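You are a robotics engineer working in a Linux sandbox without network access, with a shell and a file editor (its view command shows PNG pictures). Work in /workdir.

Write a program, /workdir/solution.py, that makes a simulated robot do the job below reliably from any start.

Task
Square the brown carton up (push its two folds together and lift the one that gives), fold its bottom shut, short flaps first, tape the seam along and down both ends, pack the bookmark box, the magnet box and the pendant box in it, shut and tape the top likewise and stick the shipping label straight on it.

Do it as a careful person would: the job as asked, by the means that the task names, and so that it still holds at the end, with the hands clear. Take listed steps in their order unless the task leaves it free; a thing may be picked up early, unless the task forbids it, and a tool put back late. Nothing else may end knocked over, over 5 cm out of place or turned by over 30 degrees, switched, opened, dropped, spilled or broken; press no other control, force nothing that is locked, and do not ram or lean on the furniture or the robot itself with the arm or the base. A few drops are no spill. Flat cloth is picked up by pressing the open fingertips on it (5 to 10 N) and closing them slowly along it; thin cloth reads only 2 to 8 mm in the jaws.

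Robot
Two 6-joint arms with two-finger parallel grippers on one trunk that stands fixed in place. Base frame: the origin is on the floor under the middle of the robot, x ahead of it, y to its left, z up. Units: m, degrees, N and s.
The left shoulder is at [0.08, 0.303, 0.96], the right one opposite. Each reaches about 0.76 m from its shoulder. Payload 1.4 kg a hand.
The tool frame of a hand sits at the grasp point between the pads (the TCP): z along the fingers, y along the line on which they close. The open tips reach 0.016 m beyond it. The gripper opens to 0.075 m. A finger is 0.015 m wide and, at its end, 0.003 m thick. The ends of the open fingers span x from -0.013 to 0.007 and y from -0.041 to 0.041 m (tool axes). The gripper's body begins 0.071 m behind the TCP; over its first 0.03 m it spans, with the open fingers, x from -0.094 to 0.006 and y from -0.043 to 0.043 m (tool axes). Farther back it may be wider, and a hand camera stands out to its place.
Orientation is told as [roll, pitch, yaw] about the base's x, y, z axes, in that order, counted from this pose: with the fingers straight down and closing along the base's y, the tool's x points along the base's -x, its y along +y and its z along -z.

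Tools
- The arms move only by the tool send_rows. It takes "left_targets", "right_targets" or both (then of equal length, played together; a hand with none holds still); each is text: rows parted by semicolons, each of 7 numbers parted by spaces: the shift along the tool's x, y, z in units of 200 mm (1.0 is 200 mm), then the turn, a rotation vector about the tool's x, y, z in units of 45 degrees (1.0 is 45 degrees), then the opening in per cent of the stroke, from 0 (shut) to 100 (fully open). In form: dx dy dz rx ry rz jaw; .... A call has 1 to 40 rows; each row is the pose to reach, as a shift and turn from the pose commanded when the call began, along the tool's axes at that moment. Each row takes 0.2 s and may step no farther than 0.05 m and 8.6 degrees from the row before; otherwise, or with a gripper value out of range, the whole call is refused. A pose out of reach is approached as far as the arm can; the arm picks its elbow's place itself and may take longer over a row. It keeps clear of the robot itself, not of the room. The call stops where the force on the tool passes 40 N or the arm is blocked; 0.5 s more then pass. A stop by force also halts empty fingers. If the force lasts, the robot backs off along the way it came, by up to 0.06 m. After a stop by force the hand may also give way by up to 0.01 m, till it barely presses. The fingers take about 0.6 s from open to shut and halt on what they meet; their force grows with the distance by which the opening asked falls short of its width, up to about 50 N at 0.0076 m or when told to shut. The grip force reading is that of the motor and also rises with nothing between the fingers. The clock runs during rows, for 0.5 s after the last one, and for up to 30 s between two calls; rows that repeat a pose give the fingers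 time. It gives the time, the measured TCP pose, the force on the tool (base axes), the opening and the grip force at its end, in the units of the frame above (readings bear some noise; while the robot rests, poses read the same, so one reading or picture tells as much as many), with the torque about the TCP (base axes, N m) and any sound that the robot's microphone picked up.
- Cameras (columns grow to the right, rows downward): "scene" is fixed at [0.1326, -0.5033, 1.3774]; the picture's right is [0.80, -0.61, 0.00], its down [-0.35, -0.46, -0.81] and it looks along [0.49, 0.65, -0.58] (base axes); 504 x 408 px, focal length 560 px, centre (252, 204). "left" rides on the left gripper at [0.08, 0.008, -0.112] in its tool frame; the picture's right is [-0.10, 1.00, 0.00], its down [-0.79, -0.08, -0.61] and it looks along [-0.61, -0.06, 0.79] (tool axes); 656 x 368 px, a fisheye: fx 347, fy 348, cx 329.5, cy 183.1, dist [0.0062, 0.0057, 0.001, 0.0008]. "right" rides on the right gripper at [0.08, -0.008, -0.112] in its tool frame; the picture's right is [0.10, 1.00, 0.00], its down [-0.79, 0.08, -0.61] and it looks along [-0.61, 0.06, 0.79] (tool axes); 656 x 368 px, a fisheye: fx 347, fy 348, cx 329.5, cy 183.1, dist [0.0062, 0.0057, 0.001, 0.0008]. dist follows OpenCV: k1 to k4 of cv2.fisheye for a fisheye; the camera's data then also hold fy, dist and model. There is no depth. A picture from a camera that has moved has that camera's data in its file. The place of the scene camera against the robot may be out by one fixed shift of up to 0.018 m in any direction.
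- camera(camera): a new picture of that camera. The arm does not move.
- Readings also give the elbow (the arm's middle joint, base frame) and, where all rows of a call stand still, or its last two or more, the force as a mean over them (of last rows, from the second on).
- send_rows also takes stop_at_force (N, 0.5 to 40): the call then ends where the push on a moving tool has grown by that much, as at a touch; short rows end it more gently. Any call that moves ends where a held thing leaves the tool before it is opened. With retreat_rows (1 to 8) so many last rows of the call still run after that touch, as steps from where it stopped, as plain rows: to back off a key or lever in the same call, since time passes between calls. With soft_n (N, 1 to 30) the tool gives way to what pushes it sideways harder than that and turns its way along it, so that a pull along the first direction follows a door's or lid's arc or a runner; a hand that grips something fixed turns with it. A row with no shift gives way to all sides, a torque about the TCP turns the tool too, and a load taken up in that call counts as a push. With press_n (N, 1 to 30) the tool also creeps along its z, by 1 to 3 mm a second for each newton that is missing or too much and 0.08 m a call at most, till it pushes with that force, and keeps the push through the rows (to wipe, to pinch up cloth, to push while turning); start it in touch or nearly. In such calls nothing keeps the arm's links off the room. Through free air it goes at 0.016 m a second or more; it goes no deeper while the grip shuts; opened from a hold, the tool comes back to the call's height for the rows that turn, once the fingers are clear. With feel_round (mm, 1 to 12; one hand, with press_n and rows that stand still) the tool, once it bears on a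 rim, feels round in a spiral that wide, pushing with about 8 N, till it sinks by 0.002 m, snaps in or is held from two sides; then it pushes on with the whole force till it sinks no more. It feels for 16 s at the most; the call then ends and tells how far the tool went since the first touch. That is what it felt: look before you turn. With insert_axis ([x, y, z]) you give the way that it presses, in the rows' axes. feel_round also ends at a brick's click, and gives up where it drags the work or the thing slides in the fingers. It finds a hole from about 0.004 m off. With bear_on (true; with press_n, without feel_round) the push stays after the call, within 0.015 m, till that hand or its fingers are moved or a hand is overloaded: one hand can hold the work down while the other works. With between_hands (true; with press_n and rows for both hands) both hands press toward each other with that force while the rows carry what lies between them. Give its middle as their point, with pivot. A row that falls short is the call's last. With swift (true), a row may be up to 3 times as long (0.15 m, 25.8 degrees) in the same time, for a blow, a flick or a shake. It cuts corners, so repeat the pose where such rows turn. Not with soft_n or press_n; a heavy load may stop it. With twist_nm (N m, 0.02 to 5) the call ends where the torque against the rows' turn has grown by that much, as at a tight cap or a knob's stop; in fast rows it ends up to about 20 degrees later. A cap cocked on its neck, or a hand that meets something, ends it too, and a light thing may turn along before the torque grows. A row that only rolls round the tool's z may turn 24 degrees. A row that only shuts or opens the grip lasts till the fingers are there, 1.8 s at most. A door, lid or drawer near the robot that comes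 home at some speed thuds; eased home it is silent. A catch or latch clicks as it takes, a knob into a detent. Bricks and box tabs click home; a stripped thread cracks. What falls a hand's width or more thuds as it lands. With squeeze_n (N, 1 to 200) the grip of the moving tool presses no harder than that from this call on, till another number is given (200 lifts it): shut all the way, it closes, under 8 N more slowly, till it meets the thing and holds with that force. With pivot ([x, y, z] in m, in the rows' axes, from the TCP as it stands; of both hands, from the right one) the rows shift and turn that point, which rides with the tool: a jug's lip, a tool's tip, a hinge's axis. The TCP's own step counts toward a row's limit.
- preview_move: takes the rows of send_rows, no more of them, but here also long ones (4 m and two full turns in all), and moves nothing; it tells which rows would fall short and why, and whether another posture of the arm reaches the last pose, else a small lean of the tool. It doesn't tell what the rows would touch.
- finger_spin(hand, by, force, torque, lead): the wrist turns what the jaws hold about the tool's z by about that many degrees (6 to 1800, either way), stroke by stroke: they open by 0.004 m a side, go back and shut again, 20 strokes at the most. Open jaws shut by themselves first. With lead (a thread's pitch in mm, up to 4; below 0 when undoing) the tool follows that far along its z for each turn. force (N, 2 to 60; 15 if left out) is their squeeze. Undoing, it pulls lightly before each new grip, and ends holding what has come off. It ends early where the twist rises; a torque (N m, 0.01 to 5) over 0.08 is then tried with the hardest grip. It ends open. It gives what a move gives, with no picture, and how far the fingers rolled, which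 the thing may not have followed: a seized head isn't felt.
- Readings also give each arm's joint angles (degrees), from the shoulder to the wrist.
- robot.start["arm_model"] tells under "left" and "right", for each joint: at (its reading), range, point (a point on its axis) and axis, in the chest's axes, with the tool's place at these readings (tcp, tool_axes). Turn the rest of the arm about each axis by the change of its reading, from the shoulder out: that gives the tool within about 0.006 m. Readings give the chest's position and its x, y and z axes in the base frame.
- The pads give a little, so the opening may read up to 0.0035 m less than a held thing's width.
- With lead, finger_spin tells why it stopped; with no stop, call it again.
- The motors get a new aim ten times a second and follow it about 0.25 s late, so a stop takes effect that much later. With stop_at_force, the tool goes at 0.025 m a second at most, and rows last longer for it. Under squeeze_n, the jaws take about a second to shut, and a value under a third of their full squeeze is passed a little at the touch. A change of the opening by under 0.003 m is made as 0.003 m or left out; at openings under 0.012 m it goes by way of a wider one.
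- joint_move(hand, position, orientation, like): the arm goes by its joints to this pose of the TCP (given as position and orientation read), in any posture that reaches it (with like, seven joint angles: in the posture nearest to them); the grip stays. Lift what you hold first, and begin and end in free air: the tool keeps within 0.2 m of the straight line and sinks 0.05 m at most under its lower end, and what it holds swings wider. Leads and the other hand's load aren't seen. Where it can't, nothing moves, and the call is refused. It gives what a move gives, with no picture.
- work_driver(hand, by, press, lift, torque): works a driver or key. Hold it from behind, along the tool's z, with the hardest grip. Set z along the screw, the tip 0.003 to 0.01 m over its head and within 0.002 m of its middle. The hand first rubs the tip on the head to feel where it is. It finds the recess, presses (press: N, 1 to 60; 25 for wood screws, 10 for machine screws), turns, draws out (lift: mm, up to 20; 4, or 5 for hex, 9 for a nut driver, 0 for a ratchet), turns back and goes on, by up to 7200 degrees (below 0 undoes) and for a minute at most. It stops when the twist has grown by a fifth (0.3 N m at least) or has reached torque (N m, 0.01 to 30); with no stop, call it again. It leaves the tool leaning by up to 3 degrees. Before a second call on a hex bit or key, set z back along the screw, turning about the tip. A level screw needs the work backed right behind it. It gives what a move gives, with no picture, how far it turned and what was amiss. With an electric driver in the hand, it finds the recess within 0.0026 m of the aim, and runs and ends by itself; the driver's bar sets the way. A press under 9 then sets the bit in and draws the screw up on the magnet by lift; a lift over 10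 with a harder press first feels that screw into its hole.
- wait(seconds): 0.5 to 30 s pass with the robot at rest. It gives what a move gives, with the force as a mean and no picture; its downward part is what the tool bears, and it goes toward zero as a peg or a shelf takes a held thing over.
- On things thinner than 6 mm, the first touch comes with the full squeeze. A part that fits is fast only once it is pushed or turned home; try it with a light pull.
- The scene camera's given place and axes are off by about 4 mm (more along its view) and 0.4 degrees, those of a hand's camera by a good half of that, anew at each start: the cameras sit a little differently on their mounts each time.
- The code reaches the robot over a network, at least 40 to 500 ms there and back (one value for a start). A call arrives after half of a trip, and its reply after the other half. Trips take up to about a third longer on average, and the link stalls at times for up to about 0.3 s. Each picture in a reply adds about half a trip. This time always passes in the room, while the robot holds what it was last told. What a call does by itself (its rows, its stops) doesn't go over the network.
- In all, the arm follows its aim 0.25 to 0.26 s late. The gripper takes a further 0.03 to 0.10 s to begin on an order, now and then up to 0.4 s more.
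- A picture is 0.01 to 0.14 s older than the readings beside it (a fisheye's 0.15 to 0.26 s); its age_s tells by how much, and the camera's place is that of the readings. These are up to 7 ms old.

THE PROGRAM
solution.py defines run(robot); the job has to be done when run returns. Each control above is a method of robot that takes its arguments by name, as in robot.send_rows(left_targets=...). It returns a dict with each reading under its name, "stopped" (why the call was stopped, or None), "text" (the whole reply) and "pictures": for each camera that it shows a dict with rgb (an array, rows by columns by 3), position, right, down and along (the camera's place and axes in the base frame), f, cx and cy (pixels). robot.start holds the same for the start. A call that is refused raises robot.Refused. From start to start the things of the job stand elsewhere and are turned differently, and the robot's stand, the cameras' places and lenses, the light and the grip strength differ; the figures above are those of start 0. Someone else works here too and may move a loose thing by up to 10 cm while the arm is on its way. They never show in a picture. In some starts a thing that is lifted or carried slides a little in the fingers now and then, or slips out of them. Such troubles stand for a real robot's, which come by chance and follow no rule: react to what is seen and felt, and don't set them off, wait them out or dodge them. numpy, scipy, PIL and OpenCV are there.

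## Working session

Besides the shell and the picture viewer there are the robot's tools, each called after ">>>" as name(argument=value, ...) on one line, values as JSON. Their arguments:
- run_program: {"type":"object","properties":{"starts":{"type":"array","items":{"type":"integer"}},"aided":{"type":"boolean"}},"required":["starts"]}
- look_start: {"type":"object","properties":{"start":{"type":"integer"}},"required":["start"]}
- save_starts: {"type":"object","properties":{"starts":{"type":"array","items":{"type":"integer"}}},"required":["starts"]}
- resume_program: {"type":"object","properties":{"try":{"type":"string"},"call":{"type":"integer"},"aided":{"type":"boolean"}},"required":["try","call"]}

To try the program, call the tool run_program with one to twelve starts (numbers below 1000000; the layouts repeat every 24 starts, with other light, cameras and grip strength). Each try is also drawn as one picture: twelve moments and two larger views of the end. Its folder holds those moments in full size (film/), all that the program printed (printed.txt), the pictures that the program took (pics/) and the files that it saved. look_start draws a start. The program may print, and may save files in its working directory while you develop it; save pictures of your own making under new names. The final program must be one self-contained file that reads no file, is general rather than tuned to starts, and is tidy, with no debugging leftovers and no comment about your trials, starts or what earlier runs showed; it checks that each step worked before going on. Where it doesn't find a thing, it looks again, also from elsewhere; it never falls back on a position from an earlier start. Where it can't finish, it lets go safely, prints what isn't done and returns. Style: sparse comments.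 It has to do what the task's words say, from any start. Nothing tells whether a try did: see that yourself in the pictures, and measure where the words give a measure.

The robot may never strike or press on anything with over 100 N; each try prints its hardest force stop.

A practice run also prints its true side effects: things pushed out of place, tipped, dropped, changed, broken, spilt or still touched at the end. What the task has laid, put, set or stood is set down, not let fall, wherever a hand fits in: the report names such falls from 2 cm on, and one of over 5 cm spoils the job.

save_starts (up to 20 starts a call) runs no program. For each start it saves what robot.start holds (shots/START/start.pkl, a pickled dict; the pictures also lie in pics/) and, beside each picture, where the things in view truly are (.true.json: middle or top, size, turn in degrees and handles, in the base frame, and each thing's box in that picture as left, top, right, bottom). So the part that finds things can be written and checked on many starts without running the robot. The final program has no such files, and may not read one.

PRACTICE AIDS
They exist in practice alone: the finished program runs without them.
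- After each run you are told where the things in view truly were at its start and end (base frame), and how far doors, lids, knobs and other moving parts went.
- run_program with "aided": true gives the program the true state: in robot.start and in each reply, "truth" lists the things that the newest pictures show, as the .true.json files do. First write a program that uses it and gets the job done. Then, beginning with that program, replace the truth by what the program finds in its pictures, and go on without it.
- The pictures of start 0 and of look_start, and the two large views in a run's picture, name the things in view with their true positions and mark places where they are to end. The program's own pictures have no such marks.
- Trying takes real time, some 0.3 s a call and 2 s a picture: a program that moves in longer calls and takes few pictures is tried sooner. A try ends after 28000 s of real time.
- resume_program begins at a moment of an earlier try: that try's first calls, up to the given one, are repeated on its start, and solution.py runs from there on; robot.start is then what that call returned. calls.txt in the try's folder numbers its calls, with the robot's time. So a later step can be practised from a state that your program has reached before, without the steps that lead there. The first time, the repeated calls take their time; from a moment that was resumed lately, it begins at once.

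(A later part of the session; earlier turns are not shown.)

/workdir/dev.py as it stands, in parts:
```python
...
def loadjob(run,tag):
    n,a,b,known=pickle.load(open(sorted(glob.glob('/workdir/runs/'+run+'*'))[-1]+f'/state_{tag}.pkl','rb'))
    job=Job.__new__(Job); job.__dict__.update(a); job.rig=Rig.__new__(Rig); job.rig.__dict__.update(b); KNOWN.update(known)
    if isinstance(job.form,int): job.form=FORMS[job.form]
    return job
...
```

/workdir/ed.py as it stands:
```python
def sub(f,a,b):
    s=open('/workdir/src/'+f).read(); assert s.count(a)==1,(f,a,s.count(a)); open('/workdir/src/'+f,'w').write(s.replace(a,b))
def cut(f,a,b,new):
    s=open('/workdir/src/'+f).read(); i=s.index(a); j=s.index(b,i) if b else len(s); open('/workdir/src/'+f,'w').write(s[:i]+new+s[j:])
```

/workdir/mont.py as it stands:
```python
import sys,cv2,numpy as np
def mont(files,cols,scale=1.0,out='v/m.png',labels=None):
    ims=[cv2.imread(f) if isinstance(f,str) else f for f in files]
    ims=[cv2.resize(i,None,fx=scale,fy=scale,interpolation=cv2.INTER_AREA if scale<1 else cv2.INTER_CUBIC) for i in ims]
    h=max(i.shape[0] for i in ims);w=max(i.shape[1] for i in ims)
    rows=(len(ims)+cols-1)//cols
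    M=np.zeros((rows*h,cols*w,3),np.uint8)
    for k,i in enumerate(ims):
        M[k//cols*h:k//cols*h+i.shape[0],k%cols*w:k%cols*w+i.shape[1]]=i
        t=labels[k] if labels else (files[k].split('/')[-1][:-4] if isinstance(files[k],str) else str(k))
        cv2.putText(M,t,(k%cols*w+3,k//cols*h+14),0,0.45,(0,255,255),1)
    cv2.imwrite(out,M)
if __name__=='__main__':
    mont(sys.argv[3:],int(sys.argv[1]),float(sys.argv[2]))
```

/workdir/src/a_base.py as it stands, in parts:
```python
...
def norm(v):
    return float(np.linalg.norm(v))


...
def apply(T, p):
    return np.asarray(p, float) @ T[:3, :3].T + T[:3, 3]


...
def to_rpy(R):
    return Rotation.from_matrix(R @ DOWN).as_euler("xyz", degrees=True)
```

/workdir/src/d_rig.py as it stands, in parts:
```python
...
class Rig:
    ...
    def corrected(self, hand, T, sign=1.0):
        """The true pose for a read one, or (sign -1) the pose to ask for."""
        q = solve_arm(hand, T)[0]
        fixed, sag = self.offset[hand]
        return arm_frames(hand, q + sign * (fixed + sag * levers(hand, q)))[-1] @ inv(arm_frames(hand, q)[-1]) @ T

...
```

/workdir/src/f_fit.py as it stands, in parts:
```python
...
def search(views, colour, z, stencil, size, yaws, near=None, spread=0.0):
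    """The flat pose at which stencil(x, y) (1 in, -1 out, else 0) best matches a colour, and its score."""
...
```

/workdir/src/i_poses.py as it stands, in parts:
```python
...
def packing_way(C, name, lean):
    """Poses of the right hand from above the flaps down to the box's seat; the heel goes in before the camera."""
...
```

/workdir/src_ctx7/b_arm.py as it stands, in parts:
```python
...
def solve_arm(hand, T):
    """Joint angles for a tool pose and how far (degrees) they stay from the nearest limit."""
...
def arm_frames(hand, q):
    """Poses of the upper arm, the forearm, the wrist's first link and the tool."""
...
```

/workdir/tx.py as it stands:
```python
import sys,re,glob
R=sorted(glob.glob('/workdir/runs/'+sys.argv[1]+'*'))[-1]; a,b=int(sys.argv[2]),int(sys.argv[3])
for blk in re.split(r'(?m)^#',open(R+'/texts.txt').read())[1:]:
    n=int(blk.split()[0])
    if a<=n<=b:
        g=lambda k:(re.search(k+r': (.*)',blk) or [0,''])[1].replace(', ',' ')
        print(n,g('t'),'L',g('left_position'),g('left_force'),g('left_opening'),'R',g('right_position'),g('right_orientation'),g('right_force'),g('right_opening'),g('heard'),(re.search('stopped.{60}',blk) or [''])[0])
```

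>>> run_program(starts=[2,3,6,8,12], aided=true)

```text
start 2: the program ran to its end; ended at 399 s after 214 calls; force stops 0; side effects: none; picture: runs/063_start2/film.png
truly, at the start (base frame, m): brown carton middle [0.387, -0.099, 0.742], turned -88.0 degrees; bookmark box middle [0.514, 0.237, 0.751], turned 109.0 degrees; brown carton inside top [0.343, -0.101, 0.818], turned -88.0 degrees; magnet box middle [0.372, 0.143, 0.755], turned 20.0 degrees; pendant box middle [0.52, 0.079, 0.757], turned 164.0 degrees; shipping label middle [0.649, 0.108, 0.815], turned -101.0 degrees; brown carton left bottom flap middle [0.301, -0.067, 0.748], turned to 0.0 degrees (shut 90.0, open 0.0); brown carton front bottom flap middle [0.299, -0.102, 0.742], turned to 0.0 degrees (shut 90.0, open 0.0); brown carton left wall middle [0.386, -0.064, 0.748], turned to 2.0 degrees (shut 90.0, open 0.0); brown carton back bottom flap middle [0.305, -0.252, 0.751], turned to 0.0 degrees (shut 90.0, open 0.0); brown carton left top flap middle [0.471, -0.06, 0.748], turned to 0.0 degrees (shut 90.0, open 0.0); brown carton front top flap middle [0.476, -0.095, 0.742], turned to 0.0 degrees (shut 90.0, open 0.0); brown carton back wall middle [0.394, -0.249, 0.751], turned to 178.0 degrees (shut 90.0, open 0.0); brown carton right bottom flap middle [0.31, -0.287, 0.744], turned to -0.0 degrees (shut 90.0, open 0.0); brown carton right wall middle [0.395, -0.284, 0.744], turned to 2.0 degrees (shut 90.0, open 0.0); brown carton back top flap middle [0.482, -0.245, 0.751], turned to 0.0 degrees (shut 90.0, open 0.0)
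truly, at the end (base frame, m): brown carton middle [0.353, -0.111, 0.866], turned -92.0 degrees; bookmark box middle [0.514, 0.237, 0.751], turned 109.0 degrees; magnet box middle [0.372, 0.143, 0.755], turned 20.0 degrees; pendant box middle [0.52, 0.079, 0.757], turned 164.0 degrees; shipping label middle [0.649, 0.108, 0.815], turned -101.0 degrees; brown carton right wall middle [0.426, -0.226, 0.866], turned to 89.1 degrees (shut 90.0, open 0.0); brown carton right bottom flap middle [0.427, -0.188, 0.915], turned to 87.4 degrees (shut 90.0, open 0.0); red tape gun middle [0.674, -0.553, 0.769], turned 107.0 degrees; brown carton right top flap middle [0.426, -0.226, 0.782], turned to -0.0 degrees (shut 90.0, open 0.0); brown carton back bottom flap middle [0.479, -0.117, 0.943], turned to 46.7 degrees (shut 90.0, open 0.0); brown carton left wall middle [0.434, -0.003, 0.866], turned to 89.1 degrees (shut 90.0, open 0.0); brown carton back wall middle [0.506, -0.118, 0.866], turned to 90.9 degrees (shut 90.0, open 0.0); brown carton front bottom flap middle [0.38, -0.112, 0.944], turned to 45.1 degrees (shut 90.0, open 0.0); brown carton left bottom flap middle [0.432, -0.041, 0.915], turned to 87.3 degrees (shut 90.0, open 0.0); brown carton back top flap middle [0.505, -0.118, 0.778], turned to 2.0 degrees (shut 90.0, open 0.0); brown carton left top flap middle [0.434, -0.003, 0.782], turned to 0.0 degrees (shut 90.0, open 0.0)
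truly, parts that move: brown carton left bottom flap turns from 90 (shut) to 0 (open) degrees: 0 at the start, 0 to 141.2 on the way, 87.3 at the end; brown carton front bottom flap turns from 90 (shut) to 0 (open) degrees: 0 at the start, -1.7 to 78 on the way, 45.1 at the end; brown carton left wall turns from 90 (shut) to 0 (open) degrees: 2 at the start, 2 to 135 on the way, 89.1 at the end; brown carton back bottom flap turns from 90 (shut) to 0 (open) degrees: 0 at the start, -1.5 to 80.7 on the way, 46.7 at the end; brown carton left top flap turns from 90 (shut) to 0 (open) degrees: 0 at the start, 0 to 0 on the way, 0 at the end; brown carton front top flap turns from 90 (shut) to 0 (open) degrees: 0 at the start, -0.2 to 1.6 on the way, -0.2 at the end; brown carton back wall turns from 90 (shut) to 0 (open) degrees: 178 at the start, 45 to 178 on the way, 90.9 at the end; brown carton right bottom flap turns from 90 (shut) to 0 (open) degrees: -0 at the start, -0 to 143.7 on the way, 87.4 at the end

start 3: the program ran to its end; ended at 692 s after 344 calls; force stops 0; side effects: none; picture: runs/063_start3/film.png
truly, at the start (base frame, m): brown carton middle [0.396, -0.034, 0.742], turned -89.0 degrees; bookmark box middle [0.454, 0.222, 0.751], turned 93.0 degrees; brown carton inside top [0.352, -0.035, 0.818], turned -89.0 degrees; magnet box middle [0.348, 0.168, 0.755], turned 49.0 degrees; pendant box middle [0.577, -0.185, 0.757], turned 68.0 degrees; shipping label middle [0.563, 0.077, 0.815], turned -55.0 degrees; brown carton back bottom flap middle [0.311, -0.186, 0.751], turned to 0.0 degrees (shut 90.0, open 0.0); brown carton front bottom flap middle [0.308, -0.036, 0.742], turned to 0.0 degrees (shut 90.0, open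 0.0); brown carton back wall middle [0.4, -0.184, 0.751], turned to 178.0 degrees (shut 90.0, open 0.0); brown carton left bottom flap middle [0.311, -0.001, 0.748], turned to 0.0 degrees (shut 90.0, open 0.0); brown carton right bottom flap middle [0.316, -0.221, 0.744], turned to -0.0 degrees (shut 90.0, open 0.0); brown carton left wall middle [0.396, 0.001, 0.748], turned to 2.0 degrees (shut 90.0, open 0.0); brown carton right wall middle [0.401, -0.219, 0.744], turned to 2.0 degrees (shut 90.0, open 0.0); brown carton back top flap middle [0.489, -0.182, 0.751], turned to 0.0 degrees (shut 90.0, open 0.0); brown carton front top flap middle [0.485, -0.032, 0.742], turned to 0.0 degrees (shut 90.0, open 0.0); brown carton left top flap middle [0.48, 0.003, 0.748], turned to 0.0 degrees (shut 90.0, open 0.0)
truly, at the end (base frame, m): brown carton middle [0.346, -0.121, 0.895], turned -82.0 degrees; bookmark box middle [0.454, 0.222, 0.751], turned 93.0 degrees; magnet box middle [0.348, 0.168, 0.755], turned 49.0 degrees; pendant box middle [0.594, -0.222, 0.757], turned 90.0 degrees; shipping label middle [0.563, 0.077, 0.815], turned -55.0 degrees; brown carton front top flap middle [0.259, -0.133, 0.895], turned to 0.1 degrees (shut 90.0, open 0.0); brown carton right top flap middle [0.279, -0.246, 0.819], turned to 0.0 degrees (shut 90.0, open 0.0); brown carton right wall middle [0.363, -0.234, 0.819], turned to 87.9 degrees (shut 90.0, open 0.0); brown carton left top flap middle [0.247, -0.025, 0.818], turned to -0.3 degrees (shut 90.0, open 0.0); brown carton back top flap middle [0.259, -0.139, 0.742], turned to 1.0 degrees (shut 90.0, open 0.0); brown carton left wall middle [0.331, -0.013, 0.818], turned to 87.9 degrees (shut 90.0, open 0.0); brown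 carton back wall middle [0.347, -0.126, 0.742], turned to 92.1 degrees (shut 90.0, open 0.0); red tape gun middle [0.503, -0.55, 0.769], turned 41.0 degrees
truly, parts that move: brown carton back bottom flap turns from 90 (shut) to 0 (open) degrees: 0 at the start, 0 to 90.3 on the way, 90.2 at the end; brown carton front bottom flap turns from 90 (shut) to 0 (open) degrees: 0 at the start, 0 to 90.3 on the way, 90.3 at the end; brown carton back wall turns from 90 (shut) to 0 (open) degrees: 178 at the start, 45 to 178 on the way, 92.1 at the end; brown carton left bottom flap turns from 90 (shut) to 0 (open) degrees: 0 at the start, 0 to 144.8 on the way, 90 at the end; brown carton right bottom flap turns from 90 (shut) to 0 (open) degrees: -0 at the start, -0 to 147 on the way, 90 at the end; brown carton left wall turns from 90 (shut) to 0 (open) degrees: 2 at the start, 2 to 135 on the way, 87.9 at the end; brown carton right wall turns from 90 (shut) to 0 (open) degrees: 2 at the start, 2 to 135 on the way, 87.9 at the end; brown carton back top flap turns from 90 (shut) to 0 (open) degrees: 0 at the start, -1.2 to 2.9 on the way, 1 at the end

start 6: the program ran to its end; ended at 646 s after 325 calls; force stops 0; side effects: none; picture: runs/063_start6/film.png
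truly, at the start (base frame, m): brown carton middle [0.463, -0.002, 0.742], turned -78.0 degrees; bookmark box middle [0.568, 0.233, 0.751], turned -91.0 degrees; brown carton inside top [0.419, -0.012, 0.818], turned -78.0 degrees; magnet box middle [0.447, 0.265, 0.755], turned 39.0 degrees; pendant box middle [0.676, -0.068, 0.757], turned 87.0 degrees; shipping label middle [0.728, 0.212, 0.815], turned -67.0 degrees; brown carton back bottom flap middle [0.408, -0.168, 0.751], turned to 0.0 degrees (shut 90.0, open 0.0); brown carton front bottom flap middle [0.376, -0.021, 0.742], turned to 0.0 degrees (shut 90.0, open 0.0); brown carton left bottom flap middle [0.372, 0.014, 0.748], turned to 0.0 degrees (shut 90.0, open 0.0); brown carton right bottom flap middle [0.419, -0.201, 0.744], turned to -0.0 degrees (shut 90.0, open 0.0); brown carton back wall middle [0.494, -0.149, 0.751], turned to 178.0 degrees (shut 90.0, open 0.0); brown carton left wall middle [0.455, 0.032, 0.748], turned to 2.0 degrees (shut 90.0, open 0.0); brown carton right wall middle [0.502, -0.183, 0.744], turned to 2.0 degrees (shut 90.0, open 0.0); brown carton back top flap middle [0.581, -0.13, 0.751], turned to 0.0 degrees (shut 90.0, open 0.0); brown carton front top flap middle [0.549, 0.017, 0.742], turned to 0.0 degrees (shut 90.0, open 0.0); brown carton left top flap middle [0.538, 0.05, 0.748], turned to 0.0 degrees (shut 90.0, open 0.0)
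truly, at the end (base frame, m): brown carton middle [0.537, -0.132, 0.792], turned -86.0 degrees; bookmark box middle [0.568, 0.233, 0.751], turned -91.0 degrees; magnet box middle [0.447, 0.265, 0.755], turned 39.0 degrees; pendant box middle [0.428, -0.334, 0.757], turned 0.0 degrees; shipping label middle [0.728, 0.212, 0.815], turned -67.0 degrees; brown carton back top flap middle [0.385, -0.147, 0.881], turned to 1.3 degrees (shut 90.0, open 0.0); brown carton right top flap middle [0.468, -0.25, 0.877], turned to 1.5 degrees (shut 90.0, open 0.0); brown carton back wall middle [0.384, -0.148, 0.792], turned to 92.3 degrees (shut 90.0, open 0.0); brown carton right wall middle [0.468, -0.251, 0.792], turned to 87.7 degrees (shut 90.0, open 0.0); brown carton front top flap middle [0.537, -0.132, 0.881], turned to 0.1 degrees (shut 90.0, open 0.0); brown carton left top flap middle [0.454, -0.029, 0.877], turned to 1.4 degrees (shut 90.0, open 0.0); brown carton right bottom flap middle [0.464, -0.213, 0.746], turned to 90.0 degrees (shut 90.0, open 0.0); brown carton back bottom flap middle [0.422, -0.145, 0.742], turned to 90.2 degrees (shut 90.0, open 0.0); brown carton front bottom flap middle [0.499, -0.134, 0.742], turned to 90.3 degrees (shut 90.0, open 0.0); brown carton left wall middle [0.453, -0.028, 0.792], turned to 87.7 degrees (shut 90.0, open 0.0); brown carton left bottom flap middle [0.457, -0.066, 0.746], turned to 90.0 degrees (shut 90.0, open 0.0)
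truly, parts that move: brown carton back bottom flap turns from 90 (shut) to 0 (open) degrees: 0 at the start, -1.5 to 90.3 on the way, 90.2 at the end; brown carton front bottom flap turns from 90 (shut) to 0 (open) degrees: 0 at the start, -0.5 to 90.4 on the way, 90.3 at the end; brown carton left bottom flap turns from 90 (shut) to 0 (open) degrees: 0 at the start, 0 to 142.9 on the way, 90 at the end; brown carton right bottom flap turns from 90 (shut) to 0 (open) degrees: -0 at the start, -0 to 149.3 on the way, 90 at the end; brown carton back wall turns from 90 (shut) to 0 (open) degrees: 178 at the start, 45 to 178 on the way, 92.3 at the end; brown carton left wall turns from 90 (shut) to 0 (open) degrees: 2 at the start, 2 to 135 on the way, 87.7 at the end; brown carton right wall turns from 90 (shut) to 0 (open) degrees: 2 at the start, 2 to 135 on the way, 87.7 at the end; brown carton back top flap turns from 90 (shut) to 0 (open) degrees: 0 at the start, -1 to 1.9 on the way, 1.3 at the end

start 8: the program ran to its end; ended at 79 s after 56 calls; force stops 0; side effects: none; picture: runs/063_start8/film.png
truly, at the start (base frame, m): brown carton middle [0.376, -0.109, 0.742], turned -71.0 degrees; bookmark box middle [0.515, 0.172, 0.751], turned -111.0 degrees; brown carton inside top [0.333, -0.123, 0.818], turned -71.0 degrees; magnet box middle [0.349, 0.135, 0.755], turned 18.0 degrees; pendant box middle [0.585, -0.11, 0.757], turned -163.0 degrees; shipping label middle [0.641, 0.085, 0.815], turned -63.0 degrees; brown carton front bottom flap middle [0.292, -0.138, 0.742], turned to 0.0 degrees (shut 90.0, open 0.0); brown carton left bottom flap middle [0.284, -0.103, 0.748], turned to 0.0 degrees (shut 90.0, open 0.0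); brown carton back bottom flap middle [0.341, -0.279, 0.751], turned to 0.0 degrees (shut 90.0, open 0.0); brown carton left wall middle [0.364, -0.075, 0.748], turned to 2.0 degrees (shut 90.0, open 0.0); brown carton back wall middle [0.425, -0.25, 0.751], turned to 178.0 degrees (shut 90.0, open 0.0); brown carton left top flap middle [0.444, -0.048, 0.748], turned to 0.0 degrees (shut 90.0, open 0.0); brown carton right bottom flap middle [0.356, -0.311, 0.744], turned to -0.0 degrees (shut 90.0, open 0.0); brown carton right wall middle [0.436, -0.284, 0.744], turned to 2.0 degrees (shut 90.0, open 0.0); brown carton front top flap middle [0.46, -0.079, 0.742], turned to 0.0 degrees (shut 90.0, open 0.0); brown carton back top flap middle [0.509, -0.221, 0.751], turned to 0.0 degrees (shut 90.0, open 0.0)
truly, at the end (base frame, m): brown carton middle [0.376, -0.109, 0.742], turned -71.0 degrees; bookmark box middle [0.515, 0.172, 0.751], turned -111.0 degrees; brown carton inside top [0.333, -0.123, 0.818], turned -71.0 degrees; magnet box middle [0.349, 0.135, 0.755], turned 18.0 degrees; pendant box middle [0.585, -0.11, 0.757], turned -163.0 degrees; shipping label middle [0.641, 0.085, 0.815], turned -63.0 degrees; brown carton back bottom flap middle [0.341, -0.279, 0.751], turned to 0.0 degrees (shut 90.0, open 0.0); brown carton front bottom flap middle [0.292, -0.138, 0.742], turned to 0.0 degrees (shut 90.0, open 0.0); brown carton left bottom flap middle [0.284, -0.103, 0.748], turned to 0.0 degrees (shut 90.0, open 0.0); brown carton right bottom flap middle [0.356, -0.311, 0.744], turned to -0.0 degrees (shut 90.0, open 0.0); brown carton back wall middle [0.425, -0.25, 0.751], turned to 178.0 degrees (shut 90.0, open 0.0); brown carton left wall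 middle [0.364, -0.075, 0.748], turned to 2.0 degrees (shut 90.0, open 0.0); brown carton right wall middle [0.436, -0.284, 0.744], turned to 2.0 degrees (shut 90.0, open 0.0); brown carton back top flap middle [0.509, -0.221, 0.751], turned to 0.0 degrees (shut 90.0, open 0.0); brown carton front top flap middle [0.46, -0.079, 0.742], turned to 0.0 degrees (shut 90.0, open 0.0); brown carton left top flap middle [0.444, -0.048, 0.748], turned to 0.0 degrees (shut 90.0, open 0.0)
truly, parts that move: brown carton front bottom flap turns from 90 (shut) to 0 (open) degrees: 0 at the start, 0 to 0 on the way, 0 at the end; brown carton left bottom flap turns from 90 (shut) to 0 (open) degrees: 0 at the start, 0 to 0 on the way, 0 at the end; brown carton back bottom flap turns from 90 (shut) to 0 (open) degrees: 0 at the start, 0 to 0 on the way, 0 at the end; brown carton left wall turns from 90 (shut) to 0 (open) degrees: 2 at the start, 2 to 2 on the way, 2 at the end; brown carton back wall turns from 90 (shut) to 0 (open) degrees: 178 at the start, 178 to 178 on the way, 178 at the end; brown carton left top flap turns from 90 (shut) to 0 (open) degrees: 0 at the start, 0 to 0 on the way, 0 at the end; brown carton right bottom flap turns from 90 (shut) to 0 (open) degrees: -0 at the start, -0 to -0 on the way, -0 at the end; brown carton right wall turns from 90 (shut) to 0 (open) degrees: 2 at the start, 2 to 2 on the way, 2 at the end

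start 12: the program ran to its end; ended at 785 s after 402 calls; force stops 0; side effects: none; picture: runs/063_start12/film.png
truly, at the start (base frame, m): brown carton middle [0.435, -0.005, 0.742], turned -90.0 degrees; bookmark box middle [0.373, 0.164, 0.751], turned -6.0 degrees; brown carton inside top [0.39, -0.005, 0.818], turned -90.0 degrees; magnet box middle [0.326, 0.285, 0.755], turned 40.0 degrees; pendant box middle [0.451, 0.324, 0.757], turned -140.0 degrees; shipping label middle [0.585, 0.21, 0.815], turned -90.0 degrees; brown carton front bottom flap middle [0.346, -0.005, 0.742], turned to 0.0 degrees (shut 90.0, open 0.0); brown carton left bottom flap middle [0.35, 0.03, 0.748], turned to 0.0 degrees (shut 90.0, open 0.0); brown carton back bottom flap middle [0.346, -0.155, 0.751], turned to 0.0 degrees (shut 90.0, open 0.0); brown carton right bottom flap middle [0.35, -0.19, 0.744], turned to -0.0 degrees (shut 90.0, open 0.0); brown carton left wall middle [0.435, 0.03, 0.748], turned to 2.0 degrees (shut 90.0, open 0.0); brown carton back wall middle [0.435, -0.155, 0.751], turned to 178.0 degrees (shut 90.0, open 0.0); brown carton right wall middle [0.435, -0.19, 0.744], turned to 2.0 degrees (shut 90.0, open 0.0); brown carton left top flap middle [0.52, 0.03, 0.748], turned to 0.0 degrees (shut 90.0, open 0.0); brown carton front top flap middle [0.524, -0.005, 0.742], turned to 0.0 degrees (shut 90.0, open 0.0); brown carton back top flap middle [0.524, -0.155, 0.751], turned to 0.0 degrees (shut 90.0, open 0.0)
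truly, at the end (base frame, m): brown carton middle [0.537, -0.125, 0.792], turned -91.0 degrees; bookmark box middle [0.46, -0.105, 0.758], turned -93.0 degrees; magnet box middle [0.505, -0.115, 0.774], turned 89.0 degrees; pendant box middle [0.445, 0.326, 0.757], turned -150.0 degrees; shipping label middle [0.585, 0.21, 0.815], turned -90.0 degrees; brown carton right top flap middle [0.459, -0.239, 0.877], turned to 0.0 degrees (shut 90.0, open 0.0); brown carton back top flap middle [0.384, -0.129, 0.881], turned to 1.1 degrees (shut 90.0, open 0.0); label feeder middle [0.611, 0.21, 0.777], turned -90.0 degrees; brown carton right wall middle [0.458, -0.239, 0.792], turned to 87.4 degrees (shut 90.0, open 0.0); brown carton front top flap middle [0.537, -0.125, 0.881], turned to -0.8 degrees (shut 90.0, open 0.0); brown carton back wall middle [0.383, -0.129, 0.792], turned to 92.6 degrees (shut 90.0, open 0.0); brown carton right bottom flap middle [0.457, -0.201, 0.746], turned to 90.0 degrees (shut 90.0, open 0.0); brown carton left top flap middle [0.461, -0.015, 0.877], turned to -0.0 degrees (shut 90.0, open 0.0); red tape gun middle [0.458, -0.457, 0.769], turned 41.0 degrees; brown carton back bottom flap middle [0.421, -0.13, 0.742], turned to 90.2 degrees (shut 90.0, open 0.0); brown carton left wall middle [0.461, -0.015, 0.792], turned to 87.4 degrees (shut 90.0, open 0.0)
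truly, parts that move: brown carton front bottom flap turns from 90 (shut) to 0 (open) degrees: 0 at the start, 0 to 90.3 on the way, 90.3 at the end; brown carton left bottom flap turns from 90 (shut) to 0 (open) degrees: 0 at the start, 0 to 142.7 on the way, 90 at the end; brown carton back bottom flap turns from 90 (shut) to 0 (open) degrees: 0 at the start, 0 to 90.3 on the way, 90.2 at the end; brown carton right bottom flap turns from 90 (shut) to 0 (open) degrees: -0 at the start, -0 to 148.3 on the way, 90 at the end; brown carton left wall turns from 90 (shut) to 0 (open) degrees: 2 at the start, 2 to 135 on the way, 87.4 at the end; brown carton back wall turns from 90 (shut) to 0 (open) degrees: 178 at the start, 45 to 178 on the way, 92.6 at the end; brown carton right wall turns from 90 (shut) to 0 (open) degrees: 2 at the start, 2 to 135 on the way, 87.4 at the end; brown carton left top flap turns from 90 (shut) to 0 (open) degrees: 0 at the start, 0 to 0 on the way, -0 at the end
```

```bash
cd /workdir; cat > sl.sh <<'E'
#!/bin/bash
# sl.sh RUN START [from-step] : compact log
cd /workdir; sed -n "/^-- ${3:-0} /,\$p" runs/$1_start$2/log.txt | grep -v "${X:-@@@}\|goal [1-7]\|'heard': 'rip\|'heard': 'snap\|      lW\|\[#.*([0-9]\|cpu \|calib\|/dev.py\|in attempt\|Traceback\|felt\|span" | sed 's/np.float64//g; s/  */ /g; s/ | [bmp] -\?[0-9].*gun/ gun/' | cut -c1-${W:-170} | tail -${T:-200}
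E
chmod +x sl.sh; echo == 2; T=14 ./sl.sh 063 2 4; echo == 3;  T=32 ./sl.sh 063 3 6; echo == 6; T=30 ./sl.sh 063 6 6; echo == 8; cat runs/063_start8/log.txt | cut -c1-200; echo == 12; T=50 ./sl.sh 063 12 6
```

```text
== 2
== 4 done at call 197, 363 s
-- 5 taping its bottom 10:14:40
 fit left [ 4. -2.4 0.8 0. -1.6] 0.82
 steadying (0.0364, 80) [ -0.023 -0.031 -42.934 63.521 -24.196]
 !#208 {'heard': 'thud', 'stopped in row 11 (right hand)': 'the held thing left the tool; the commanded pose is now the measured one', 'stopped': 'stopped in row 11 (righ
 SLIPPED gun [ 0.494 -0.544 1.055]
 File "/workdir/src/m_job.py", line 392, in <lambda>
 File "/workdir/src/m_job.py", line 257, in seal
 File "/workdir/src/l_gun.py", line 176, in tape
 File "/workdir/src/l_gun.py", line 78, in hold_gun
 File "/workdir/src/l_gun.py", line 73, in turn_gun
dev.Failed: the tape gun cannot be moved
[#213 397s] END | l p=[0.369 0.277 1.036] e=[ 2. -2. 1.] F=[ 1.2 -0.7 2. ] o=0.0 | r p=[ 0.463 -0.462 0.966] e=[ 1. -4. 1.] F=[-2.1 0.5 -0.3] o=0.0
 carton true-in-frame [-14. 8. 126.] yaw 2.5 z-axis [ 1. -0.04 0. ] kb=47 fb=45 lb=87 lW=89 rb=87 gun -32 -16 -0.1
== 3
-- 6 turning it over 10:25:06
 fit right [ 10.4 -136.4 6.8 0. -0.2] 0.67
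 fit left [ -12. -126.5 6.5 0. 1.6] 0.55
 tape right 0/9 [0.378 0.364 0.38 0.377]
 tape left 0/0 
 fit right [ 0.6 -118.8 6.8 0. -0.2] 0.89
 fit left [ 0.8 -119.4 6.6 0. -1.9] 0.85
 tape right 15/15 [0.363 0.582 0.586 0.327]
 tape left 0/15 [0.367 0.404 0.422 0.387]
 fit right [ 14.2 -136. 6.7 0. -0.3] 0.71
 fit left [ -6. -125.9 6.4 0. 1.7] 0.47
 tape right 0/0 
 tape left 0/0 
 merits [(1.21), (2.73), (1.18)]
 carton true-in-frame [ -8. -73. 78.] yaw 7.2 z-axis [ 0. -0. -1.] kb=90 fb=90 lb=90 lW=88 rb=90 gun -6 -1 -1.0
 fit left [ 4.2 2.8 2.7 0. -0.7] 0.76
 fit right [-7. -2.3 -2.8 0. -0.7] 0.84
 !#341 {'left hand out of reach, approached as far as the arm can': "row 4 (row 4: the arm would meet the robot's body; short by 0.033 m and 3.0 degrees)"}
 travel trouble left out of reach (0.2707365270238858, 39.893967714335886)
 !#342 {'left hand out of reach, approached as far as the arm can': "row 1 (row 1: the arm would meet the robot's body; short by 0.039 m and 4.0 degrees)"}
 travel trouble left out of reach (0.27077023769661657, 39.89384803781373)
 !#343 {'left hand out of reach, approached as far as the arm can': "row 1 (row 1: the arm would meet the robot's body; short by 0.04 m and 4.0 degrees)"}
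 travel trouble left out of reach (0.27077023769661657, 39.89384803781373)
 File "/workdir/src/m_job.py", line 276, in turn_over
 File "/workdir/src/m_job.py", line 156, in hinge
 File "/workdir/src/j_place.py", line 88, in travel
dev.Failed: the left arm does not get through
[#343 691s] END | l p=[ 0.075 -0.082 0.996] e=[0. 0. 0.] F=[-0.3 -1. 0. ] o=0.0 | r p=[ 0.316 -0.348 1.003] e=[0. 0. 1.] F=[0.8 1. 1.3] o=0.0
 carton true-in-frame [-3. 45. 78.] yaw -0.7 z-axis [ 0. -0. -1.] kb=90 fb=90 lb=90 lW=88 rb=90 gun -6 -1 -1.0
== 6
 carton true-in-frame [11. 28. 79.] yaw -2.4 z-axis [ 0. -0. -1.] kb=90 fb=90 lb=90 lW=88 rb=90 gun 3 10 2.0
 fit left [ 4.8 -1.1 5.6 0. -0.4] 0.59
 fit left [-2.4 1.4 -2.4 0. -0.2] 0.70
 fit right [ -8.3 -14.2 -6.2 0. 0.3] 0.72
 fit right [-2.2 -7.5 -0.7 0. -2.2] 0.84
 fit left [ 4.6 -7.3 0. 0. -0.5] 0.77
 tape right 0/9 [0.372 0.367 0.362 0.36 ]
 tape left 0/15 [0.397 0.392 0.393 0.391]
 fit right [-6.5 3.7 -1.1 0. -1.1] 0.56
 fit left [14.5 -4.1 8.7 0. -0. ] 0.39
 tape right 0/6 [0.363 0.362 0.355 0.329]
 tape left 0/15 [0.389 0.385 0.38 0.393]
 fit right [-8. -7.1 -0.8 0. -2.4] 0.84
 fit left [ 3.7 -7.6 -0.2 -0. -0.2] 0.78
 tape right 15/15 [0.388 0.718 0.731 0.373]
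 tape left 15/15 [0.354 0.558 0.546 0.38 ]
 merits [(1.61), (0.96), (3.61)]
 carton true-in-frame [ 9. -10. 52.] yaw -1.2 z-axis [-1. -0.07 0. ] kb=90 fb=90 lb=90 lW=88 rb=90 gun 3 10 2.0
 fit left [ 4.7 -1.1 0.4 0. -1. ] 0.86
 fit right [-9.1 0. -0.7 0. -0.8] 0.81
 carton true-in-frame [11. -2. 52.] yaw -0.6 z-axis [-1. -0.07 0. ] kb=90 fb=90 lb=90 lW=88 rb=90 gun 3 10 2.0
== 6 done at call 320, 637 s
-- 7 packing the bookmark box 10:22:50
 fit right [-4.8 -0.2 0.1 0. -1.3] 0.73
 File "/workdir/src/m_job.py", line 395, in <lambda>
 File "/workdir/src/k_boxes.py", line 155, in pack
 File "/workdir/src/k_boxes.py", line 138, in fetch
dev.Failed: the bookmark box cannot be taken
[#324 643s] END | l p=[0.368 0.277 1.033] e=[ 1. -1. -2.] F=[ 2.4 -0.8 1.1] o=0.0 | r p=[ 0.372 -0.222 0.98 ] e=[ 0. -2. -0.] F=[ 0.3 -0.5 0.8] o=0.0
 carton true-in-frame [15. -2. 52.] yaw -0.8 z-axis [-1. -0.07 0. ] kb=90 fb=90 lb=90 lW=88 rb=90 gun 3 10 2.0
== 8
-- 0 finding the things 10:04:57
   !#53 {'right hand out of reach, approached as far as the arm can': "row 12 (row 12: the arm would meet the robot's body; short by 0.002 m and 3.0 degrees)"}
  travel trouble right out of reach (0.08263432166929499, 172.39597390226407)
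   !#54 {'right hand out of reach, approached as far as the arm can': "row 1 (row 1: the arm would meet the robot's body; short by 0.018 m and 6.0 degrees)"}
  travel trouble right out of reach (0.08469902607382201, 172.87569165164598)
   !#55 {'right hand out of reach, approached as far as the arm can': "row 2 (row 2: the arm would meet the robot's body; short by 0.003 m and 6.0 degrees)"}
  travel trouble right out of reach (0.09873185039986837, 174.39266323058672)
Traceback (most recent call last):
  File "/workdir/dev.py", line 93, in devrun
  File "/workdir/src/m_job.py", line 372, in attempt
  File "/workdir/src/j_place.py", line 213, in survey
  File "/workdir/src/j_place.py", line 88, in travel
dev.Failed: the right arm does not get through
[#55 78s] END | l p=[0.367 0.279 1.034] e=[ 0.  1. -0.] F=[ 2.  -0.5  0.9] o=0.0 | r p=[ 0.266 -0.228  0.971] e=[0. 0. 0.] F=[ 0.  -0.5 -0.8] o=0.0
    lW=2 |  gun NONE
== 12
 fit left [ 3.3 17.3 -2.9 -0. -0.4] 0.81
 tape right 15/15 [0.365 0.567 0.574 0.336]
 tape left 5/15 [0.301 0.436 0.423 0.355]
 merits [(1.63), (1.41), (2.95)]
 carton true-in-frame [-4. 28. 52.] yaw -2.3 z-axis [-1. 0.02 0. ] kb=90 fb=90 lb=90 lW=87 rb=90 gun -14 -1 -1.0
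 fit left [ 0.7 0.2 -0.2 0. -2.6] 0.91
 fit right [-2.4 1.9 0.2 0. -5.3] 0.79
 carton true-in-frame [-6. 8. 52.] yaw 0.9 z-axis [-1. 0.02 0. ] kb=90 fb=90 lb=90 lW=87 rb=90 gun -14 -1 -1.0
== 6 done at call 275, 534 s
-- 7 packing the bookmark box 10:20:20
 fit right [-2.2 0.3 0.1 0. -5.7] 0.78
 box bookmark 1 0.59 [4.5 1.5 0. ] 0.98
 !#288 {'the right forearm leant on something, up to 18 N': ''}
[#288 571s] seat | r p=[ 0.449 -0.128 0.785] e=[30. 17. 5.] F=[-0.8 -1.5 5. ] o=44.1
 !#290 {'the right forearm leant on something, up to 19 N': ''}
 !#291 {'the right forearm leant on something, up to 19 N': ''}
 inside bookmark 0.50
 carton true-in-frame [-3. 9. 52.] yaw 1.3 z-axis [-1. 0.01 0. ] kb=90 fb=90 lb=90 lW=87 rb=90 gun -14 -1 -1.0
== 7 done at call 295, 580 s
-- 8 packing the magnet box 10:21:25
 fit right [-3.3 3.6 0.4 0. -8.3] 0.88
 box magnet 1 0.47 [4.5 0. 4. ] 0.91
 box magnet 1 0.34 [1.5 0. 3. ] 1.00
 !#320 {'stopped in row 21 (right hand)': "the force on the tool changed by as much as was asked; the commanded pose now lies on the row's line, as far along as the tool 
[#320 642s] seat | r p=[ 0.482 -0.143 0.8 ] e=[0. 0. 0.] F=[-0.4 -0.8 1.7] o=52.1
 inside magnet 0.80
 carton true-in-frame [ 0. 6. 52.] yaw 0.9 z-axis [-1. 0.01 0. ] kb=90 fb=90 lb=90 lW=87 rb=90 gun -14 -1 -1.0
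== 8 done at call 327, 651 s
-- 9 packing the pendant box 10:23:20
 fit right [ 5.1 -1.2 -0.1 0. -5.3] 0.70
 box pendant 1 0.40 [ 7.5 -1.5 2. ] 1.00
 box pendant 1 0.32 [ -3. -6. -14.] 0.98
 box pendant 1 0.22 [ 0. -36. 0.] 0.00
 box pendant 1 0.44 [ 9. -12. 7.] 1.00
 box pendant 1 0.22 [ 0. -36. 0.] 0.00
 box pendant 1 0.43 [ 9. -12. 4.] 1.00
 box pendant 1 0.32 [1.5 0. 0. ] 0.96
 !#375 {'stopped in row 7 (left hand)': "the force on the tool changed by as much as was asked; the commanded pose now lies on the row's line, as far along as the tool go
 box pendant 1 0.31 [0. 1.5 7. ] 0.96
 !#383 {'stopped in row 7 (left hand)': "the force on the tool changed by as much as was asked; the commanded pose now lies on the row's line, as far along as the tool go
 box pendant 1 0.31 [-1.5 0. 6. ] 0.97
 !#391 {'stopped in row 7 (left hand)': "the force on the tool changed by as much as was asked; the commanded pose now lies on the row's line, as far along as the tool go
 box pendant 1 0.31 [-1.5 0. 6. ] 0.96
 !#399 {'stopped in row 7 (left hand)': "the force on the tool changed by as much as was asked; the commanded pose now lies on the row's line, as far along as the tool go
 File "/workdir/src/m_job.py", line 395, in <lambda>
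 File "/workdir/src/k_boxes.py", line 155, in pack
 File "/workdir/src/k_boxes.py", line 138, in fetch
dev.Failed: the pendant box cannot be taken
[#401 785s] END | l p=[0.439 0.321 0.826] e=[-1. 2. -4.] F=[ 0.6 -0.4 -0.8] o=74.5 | r p=[ 0.366 -0.278 1.034] e=[0. 0. 0.] F=[0.2 0.3 0.5] o=0.0
 carton true-in-frame [-5. 7. 52.] yaw 1.0 z-axis [-1. 0.01 0. ] kb=90 fb=90 lb=90 lW=87 rb=90 gun -14 -1 -1.0
```

```bash
cd /workdir
cat > jx.py <<'E'
import sys,re,glob
R=sorted(glob.glob('/workdir/runs/'+sys.argv[1]+'*'))[-1]; h=sys.argv[2]; want=[int(a) for a in sys.argv[3:]]
for blk in re.split(r'(?m)^#',open(R+'/texts.txt').read())[1:]:
    n=int(blk.split()[0])
    if n in want:
        g=lambda k:(re.search(h+'_'+k+r': (.*)',blk) or [0,''])[1].replace(', ',' ')
        print(n,g('position'),g('orientation'),'F',g('force'),g('opening'),'q',g('joint angles'),'el',g('elbow'))
E
python3 jx.py 063_start8 right 52 53 54 55; python3 jx.py 063_start3 left 340 341 343;  python3 jx.py 063_start12 right 287 288 290 291 292 319 320; python3 jx.py 063_start12 left 374 375 383; python3 tx.py 063_start3 318 330 | cut -c1-200; ls runs/063_start12/pics/*.png | tail -32 | xargs -n1 basename | tr '\n' ' '
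```

```text
53 [0.2642 -0.2278 0.9398] [44.1 -35.8 -31.1] F [0.2 0.3 1.7] 0.0 q [-4.6 -53.7 0.0 158.8 25.3 64.2 23.7] el [-0.132 -0.284 1.116]
54 [0.2651 -0.2281 0.9452] [44.7 -37.4 -31.4] F [-0.6 -0.5 -1.2] 0.0 q [-4.4 -55.3 0.0 158.7 25.3 64.5 23.6] el [-0.1361 -0.285 1.11]
55 [0.2663 -0.2282 0.9714] [49.7 -45.2 -34.7] F [0.0 -0.5 -0.8] 0.0 q [-3.9 -63.5 0.0 158.6 25.0 65.2 23.4] el [-0.1561 -0.2849 1.0781]
341 [0.0773 -0.0869 1.0026] [-39.9 -19.0 -15.0] F [0.4 -1.6 0.3] 0.0 q [81.0 -7.4 0.0 118.1 25.8 88.2 59.8] el [0.0579 0.3141 1.2218]
343 [0.0772 -0.0868 1.0026] [-39.9 -19.0 -15.0] F [-0.3 -1.0 0.0] 0.0 q [81.0 -7.4 0.0 118.1 25.8 88.1 59.8] el [0.0579 0.3141 1.2218]
287 [0.4601 -0.1456 0.9826] [-20.8 5.6 85.9] F [-2.9 -1.6 -1.8] 0.0441 q [32.2 26.6 0.0 75.2 64.2 106.5 -56.8] el [0.1769 -0.226 1.196]
288 [0.4572 -0.1159 0.7876] [4.0 2.4 89.3] F [-0.8 -1.5 5.0] 0.0441 q [29.9 56.2 0.0 66.4 62.1 90.1 -59.3] el [0.2679 -0.181 1.1073]
290 [0.4574 -0.1163 0.7872] [3.8 2.3 89.4] F [1.0 0.3 4.7] 0.0523 q [29.8 55.9 0.0 67.0 61.5 90.0 -59.5] el [0.267 -0.1809 1.1079]
291 [0.4606 -0.1461 0.9785] [-20.5 6.1 86.2] F [1.8 -0.1 0.1] 0.0523 q [32.1 27.0 0.0 75.5 63.9 106.6 -57.1] el [0.1779 -0.2257 1.1949]
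292 [0.5102 -0.1544 1.0235] [-36.8 9.1 73.8] F [0.4 0.8 0.5] 0.0313 q [32.3 33.2 0.0 62.2 63.6 122.1 -50.6] el [0.199 -0.212 1.1811]
319 [0.4628 -0.143 0.9813] [-20.6 5.7 86.5] F [-1.7 -1.6 -1.3] 0.0529 q [32.3 27.5 0.0 74.2 64.4 106.3 -57.3] el [0.1801 -0.2239 1.1941]
320 [0.4918 -0.1292 0.8063] [-17.9 6.4 86.3] F [-0.4 -0.8 1.7] 0.0521 q [31.5 46.1 0.0 83.9 38.6 105.3 -57.4] el [0.2392 -0.1898 1.1431]
374 [0.445 0.3243 0.8229] [0.3 12.8 -75.0] F [-2.5 1.1 1.4] 0.0745 q [7.5 39.9 0.0 90.6 54.2 101.9 -67.0] el [0.248 0.275 1.1631]
375 [0.4468 0.325 0.7834] [0.0 12.9 -75.0] F [-0.1 -0.8 3.0] 0.0745 q [7.3 44.7 0.0 92.3 48.0 101.9 -67.2] el [0.2639 0.274 1.1479]
383 [0.4461 0.327 0.7835] [0.3 13.1 -75.3] F [-1.1 -0.8 2.4] 0.0745 q [7.2 44.4 0.0 92.9 47.4 102.2 -67.6] el [0.263 0.2741 1.149]
319 649.2 L [0.3604 0.0639 0.9755] [0.4 0.4 0.2] 0.0 R [0.3576 -0.1661 1.074] [39.0 2.8 -15.7] [-0.2 -0.7 0.6] 0.0  
320 650.3 L [0.3608 0.0636 0.9753] [0.1 0.3 0.6] 0.0 R [0.3576 -0.1661 1.074] [39.0 2.8 -15.7] [0.3 -0.9 -0.3] 0.0  
323 652.3 L [0.3627 0.0055 0.8642] [0.1 0.1 0.3] 0.0 R [0.3576 -0.1661 1.074] [39.0 2.8 -15.7] [0.4 0.2 0.4] 0.0  
324 657.6 L [0.3622 0.0058 0.8636] [-1.7 1.2 0.8] 0.0 R [0.3418 -0.2903 0.8607] [31.5 -30.3 -15.0] [0.3 -1.8 0.4] 0.0  
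325 659.9 L [0.3592 -0.0228 0.8641] [1.3 4.5 0.8] 0.0 R [0.3436 -0.2602 0.862] [32.6 -31.0 -14.7] [-0.1 -5.8 1.3] 0.0  
326 664.2 L [0.437 -0.0106 0.9058] [1.0 4.5 1.6] 0.0 R [0.4446 -0.25 0.901] [32.8 -22.9 -9.8] [-0.9 -5.6 2.5] 0.0  
327 665.9 L [0.4341 -0.0087 0.8917] [-0.4 1.1 0.4] 0.0 R [0.4407 -0.2507 0.8876] [32.1 -21.6 -9.7] [-0.8 -1.0 1.3] 0.0  
328 667.4 L [0.4315 0.0239 0.8859] [2.2 -1.8 -1.1] 0.0 R [0.4404 -0.2828 0.8845] [31.3 -21.2 -9.8] [-1.5 2.0 -0.6] 0.0  
329 669.6 L [0.4315 0.0239 0.8858] [1.9 -2.2 -0.2] 0.0 R [0.3171 -0.3419 0.9737] [2.3 -19.0 1.4] [0.8 0.3 0.8] 0.0  
330 670.8 L [0.4315 0.0239 0.8858] [1.7 -0.7 -0.5] 0.0 R [0.3171 -0.3418 0.9738] [2.3 -19.0 1.4] [1.3 -1.4 0.4] 0.0  
281_left.png 284_right.png 288_right.png 289_scene.png 298_right.png 301_left.png 305_left.png 308_right.png 309_scene.png 313_right.png 316_right.png 324_right.png 329_right.png 330_scene.png 333_right.png 337_left.png 350_right.png 357_right.png 363_right.png 364_scene.png 368_right.png 372_left.png 380_left.png 389_left.png 392_left.png 401_left.png 404_left.png 412_left.png 420_left.png 429_left.png 437_left.png 442_scene.png 
```

```bash
cd /workdir && grep -n "send_rows" runs/063_start12/calls.txt | sed -n '/^2[89][0-9]/p' | head -0; python3 - <<'E'
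from dev import *
j=loadjob('063_start12','7')
for T in packing_way(j.carton,'bookmark',-7): 
    A=j.rig.corrected('right',T,-1); print(A[:3,3],to_rpy(A[:3,:3]).round(1),solve_arm('right',A)[0].round())
import re
# wrist-to-shoulder distance and nearness to the trunk over all replies
out=[]
for f in glob.glob('runs/0[3-6]*/texts.txt'):
  for blk in re.split(r'(?m)^#',open(f).read())[1:]:
    for h in HANDS:
      m=re.search(h+r'_joint angles: (.*)',blk)
      if m:
        q=np.delete(eval(m[1]),2); W=apply(arm_frames(h,q)[2],(0,0,-WRIST)); out.append((round(norm(W-(0.07,-0.3*MIRROR[h],0.96)),3),f[5:16],h,'body' in blk and h+' hand out' in blk,tuple(q.round())))
out=sorted(set(out))
for o in out[:10]: print(*o[:4],np.array(o[4]))
E
P=runs/063_start12/pics; python3 mont.py 2 0.9 $P/298_right.png $P/329_right.png $P/308_right.png $P/404_left.png
```

```text
[ 0.462 -0.148  0.981] [-20.9   6.   86. ] [ 32.  27.  76.  64. 107. -57.]
[ 0.46  -0.148  0.915] [-10.8   6.5  87.3] [ 30.  35.  75.  64. 101. -58.]
[ 0.458 -0.148  0.858] [-2.7  6.8 88.4] [ 29.  44.  73.  64.  97. -60.]
[ 0.432 -0.132  0.829] [ 8.7  6.8 90. ] [ 30.  52.  65.  73.  91. -59.]
[ 0.426 -0.132  0.807] [11.6  6.7 90.4] [ 30.  55.  66.  72.  90. -60.]
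[ 0.426 -0.134  0.781] [11.6  6.7 90.4] [ 30.  58.  68.  68.  90. -60.]
0.131 063_start8/ right False [-28. -27. 163.  26.  38.  69.]
0.131 063_start8/ right False [-28. -26. 163.  26.  38.  69.]
0.147 063_start8/ right True [ -5. -54. 159.  25.  64.  24.]
0.147 063_start8/ right True [ -4. -64. 159.  25.  65.  23.]
0.148 063_start8/ right True [ -4. -55. 159.  25.  64.  24.]
0.151 062_start2/ right False [  33.  -30.  164.    8.  107. -103.]
0.152 063_start2/ right False [  33.  -30.  163.    8.  107. -103.]
0.173 053_start1/ right False [ 53. -22. 157.  17. 124. -86.]
0.174 053_start1/ right False [ 53. -22. 157.  17. 124. -85.]
0.178 032_start1/ right False [-18.  18. 168. -40.  35.  98.]
```

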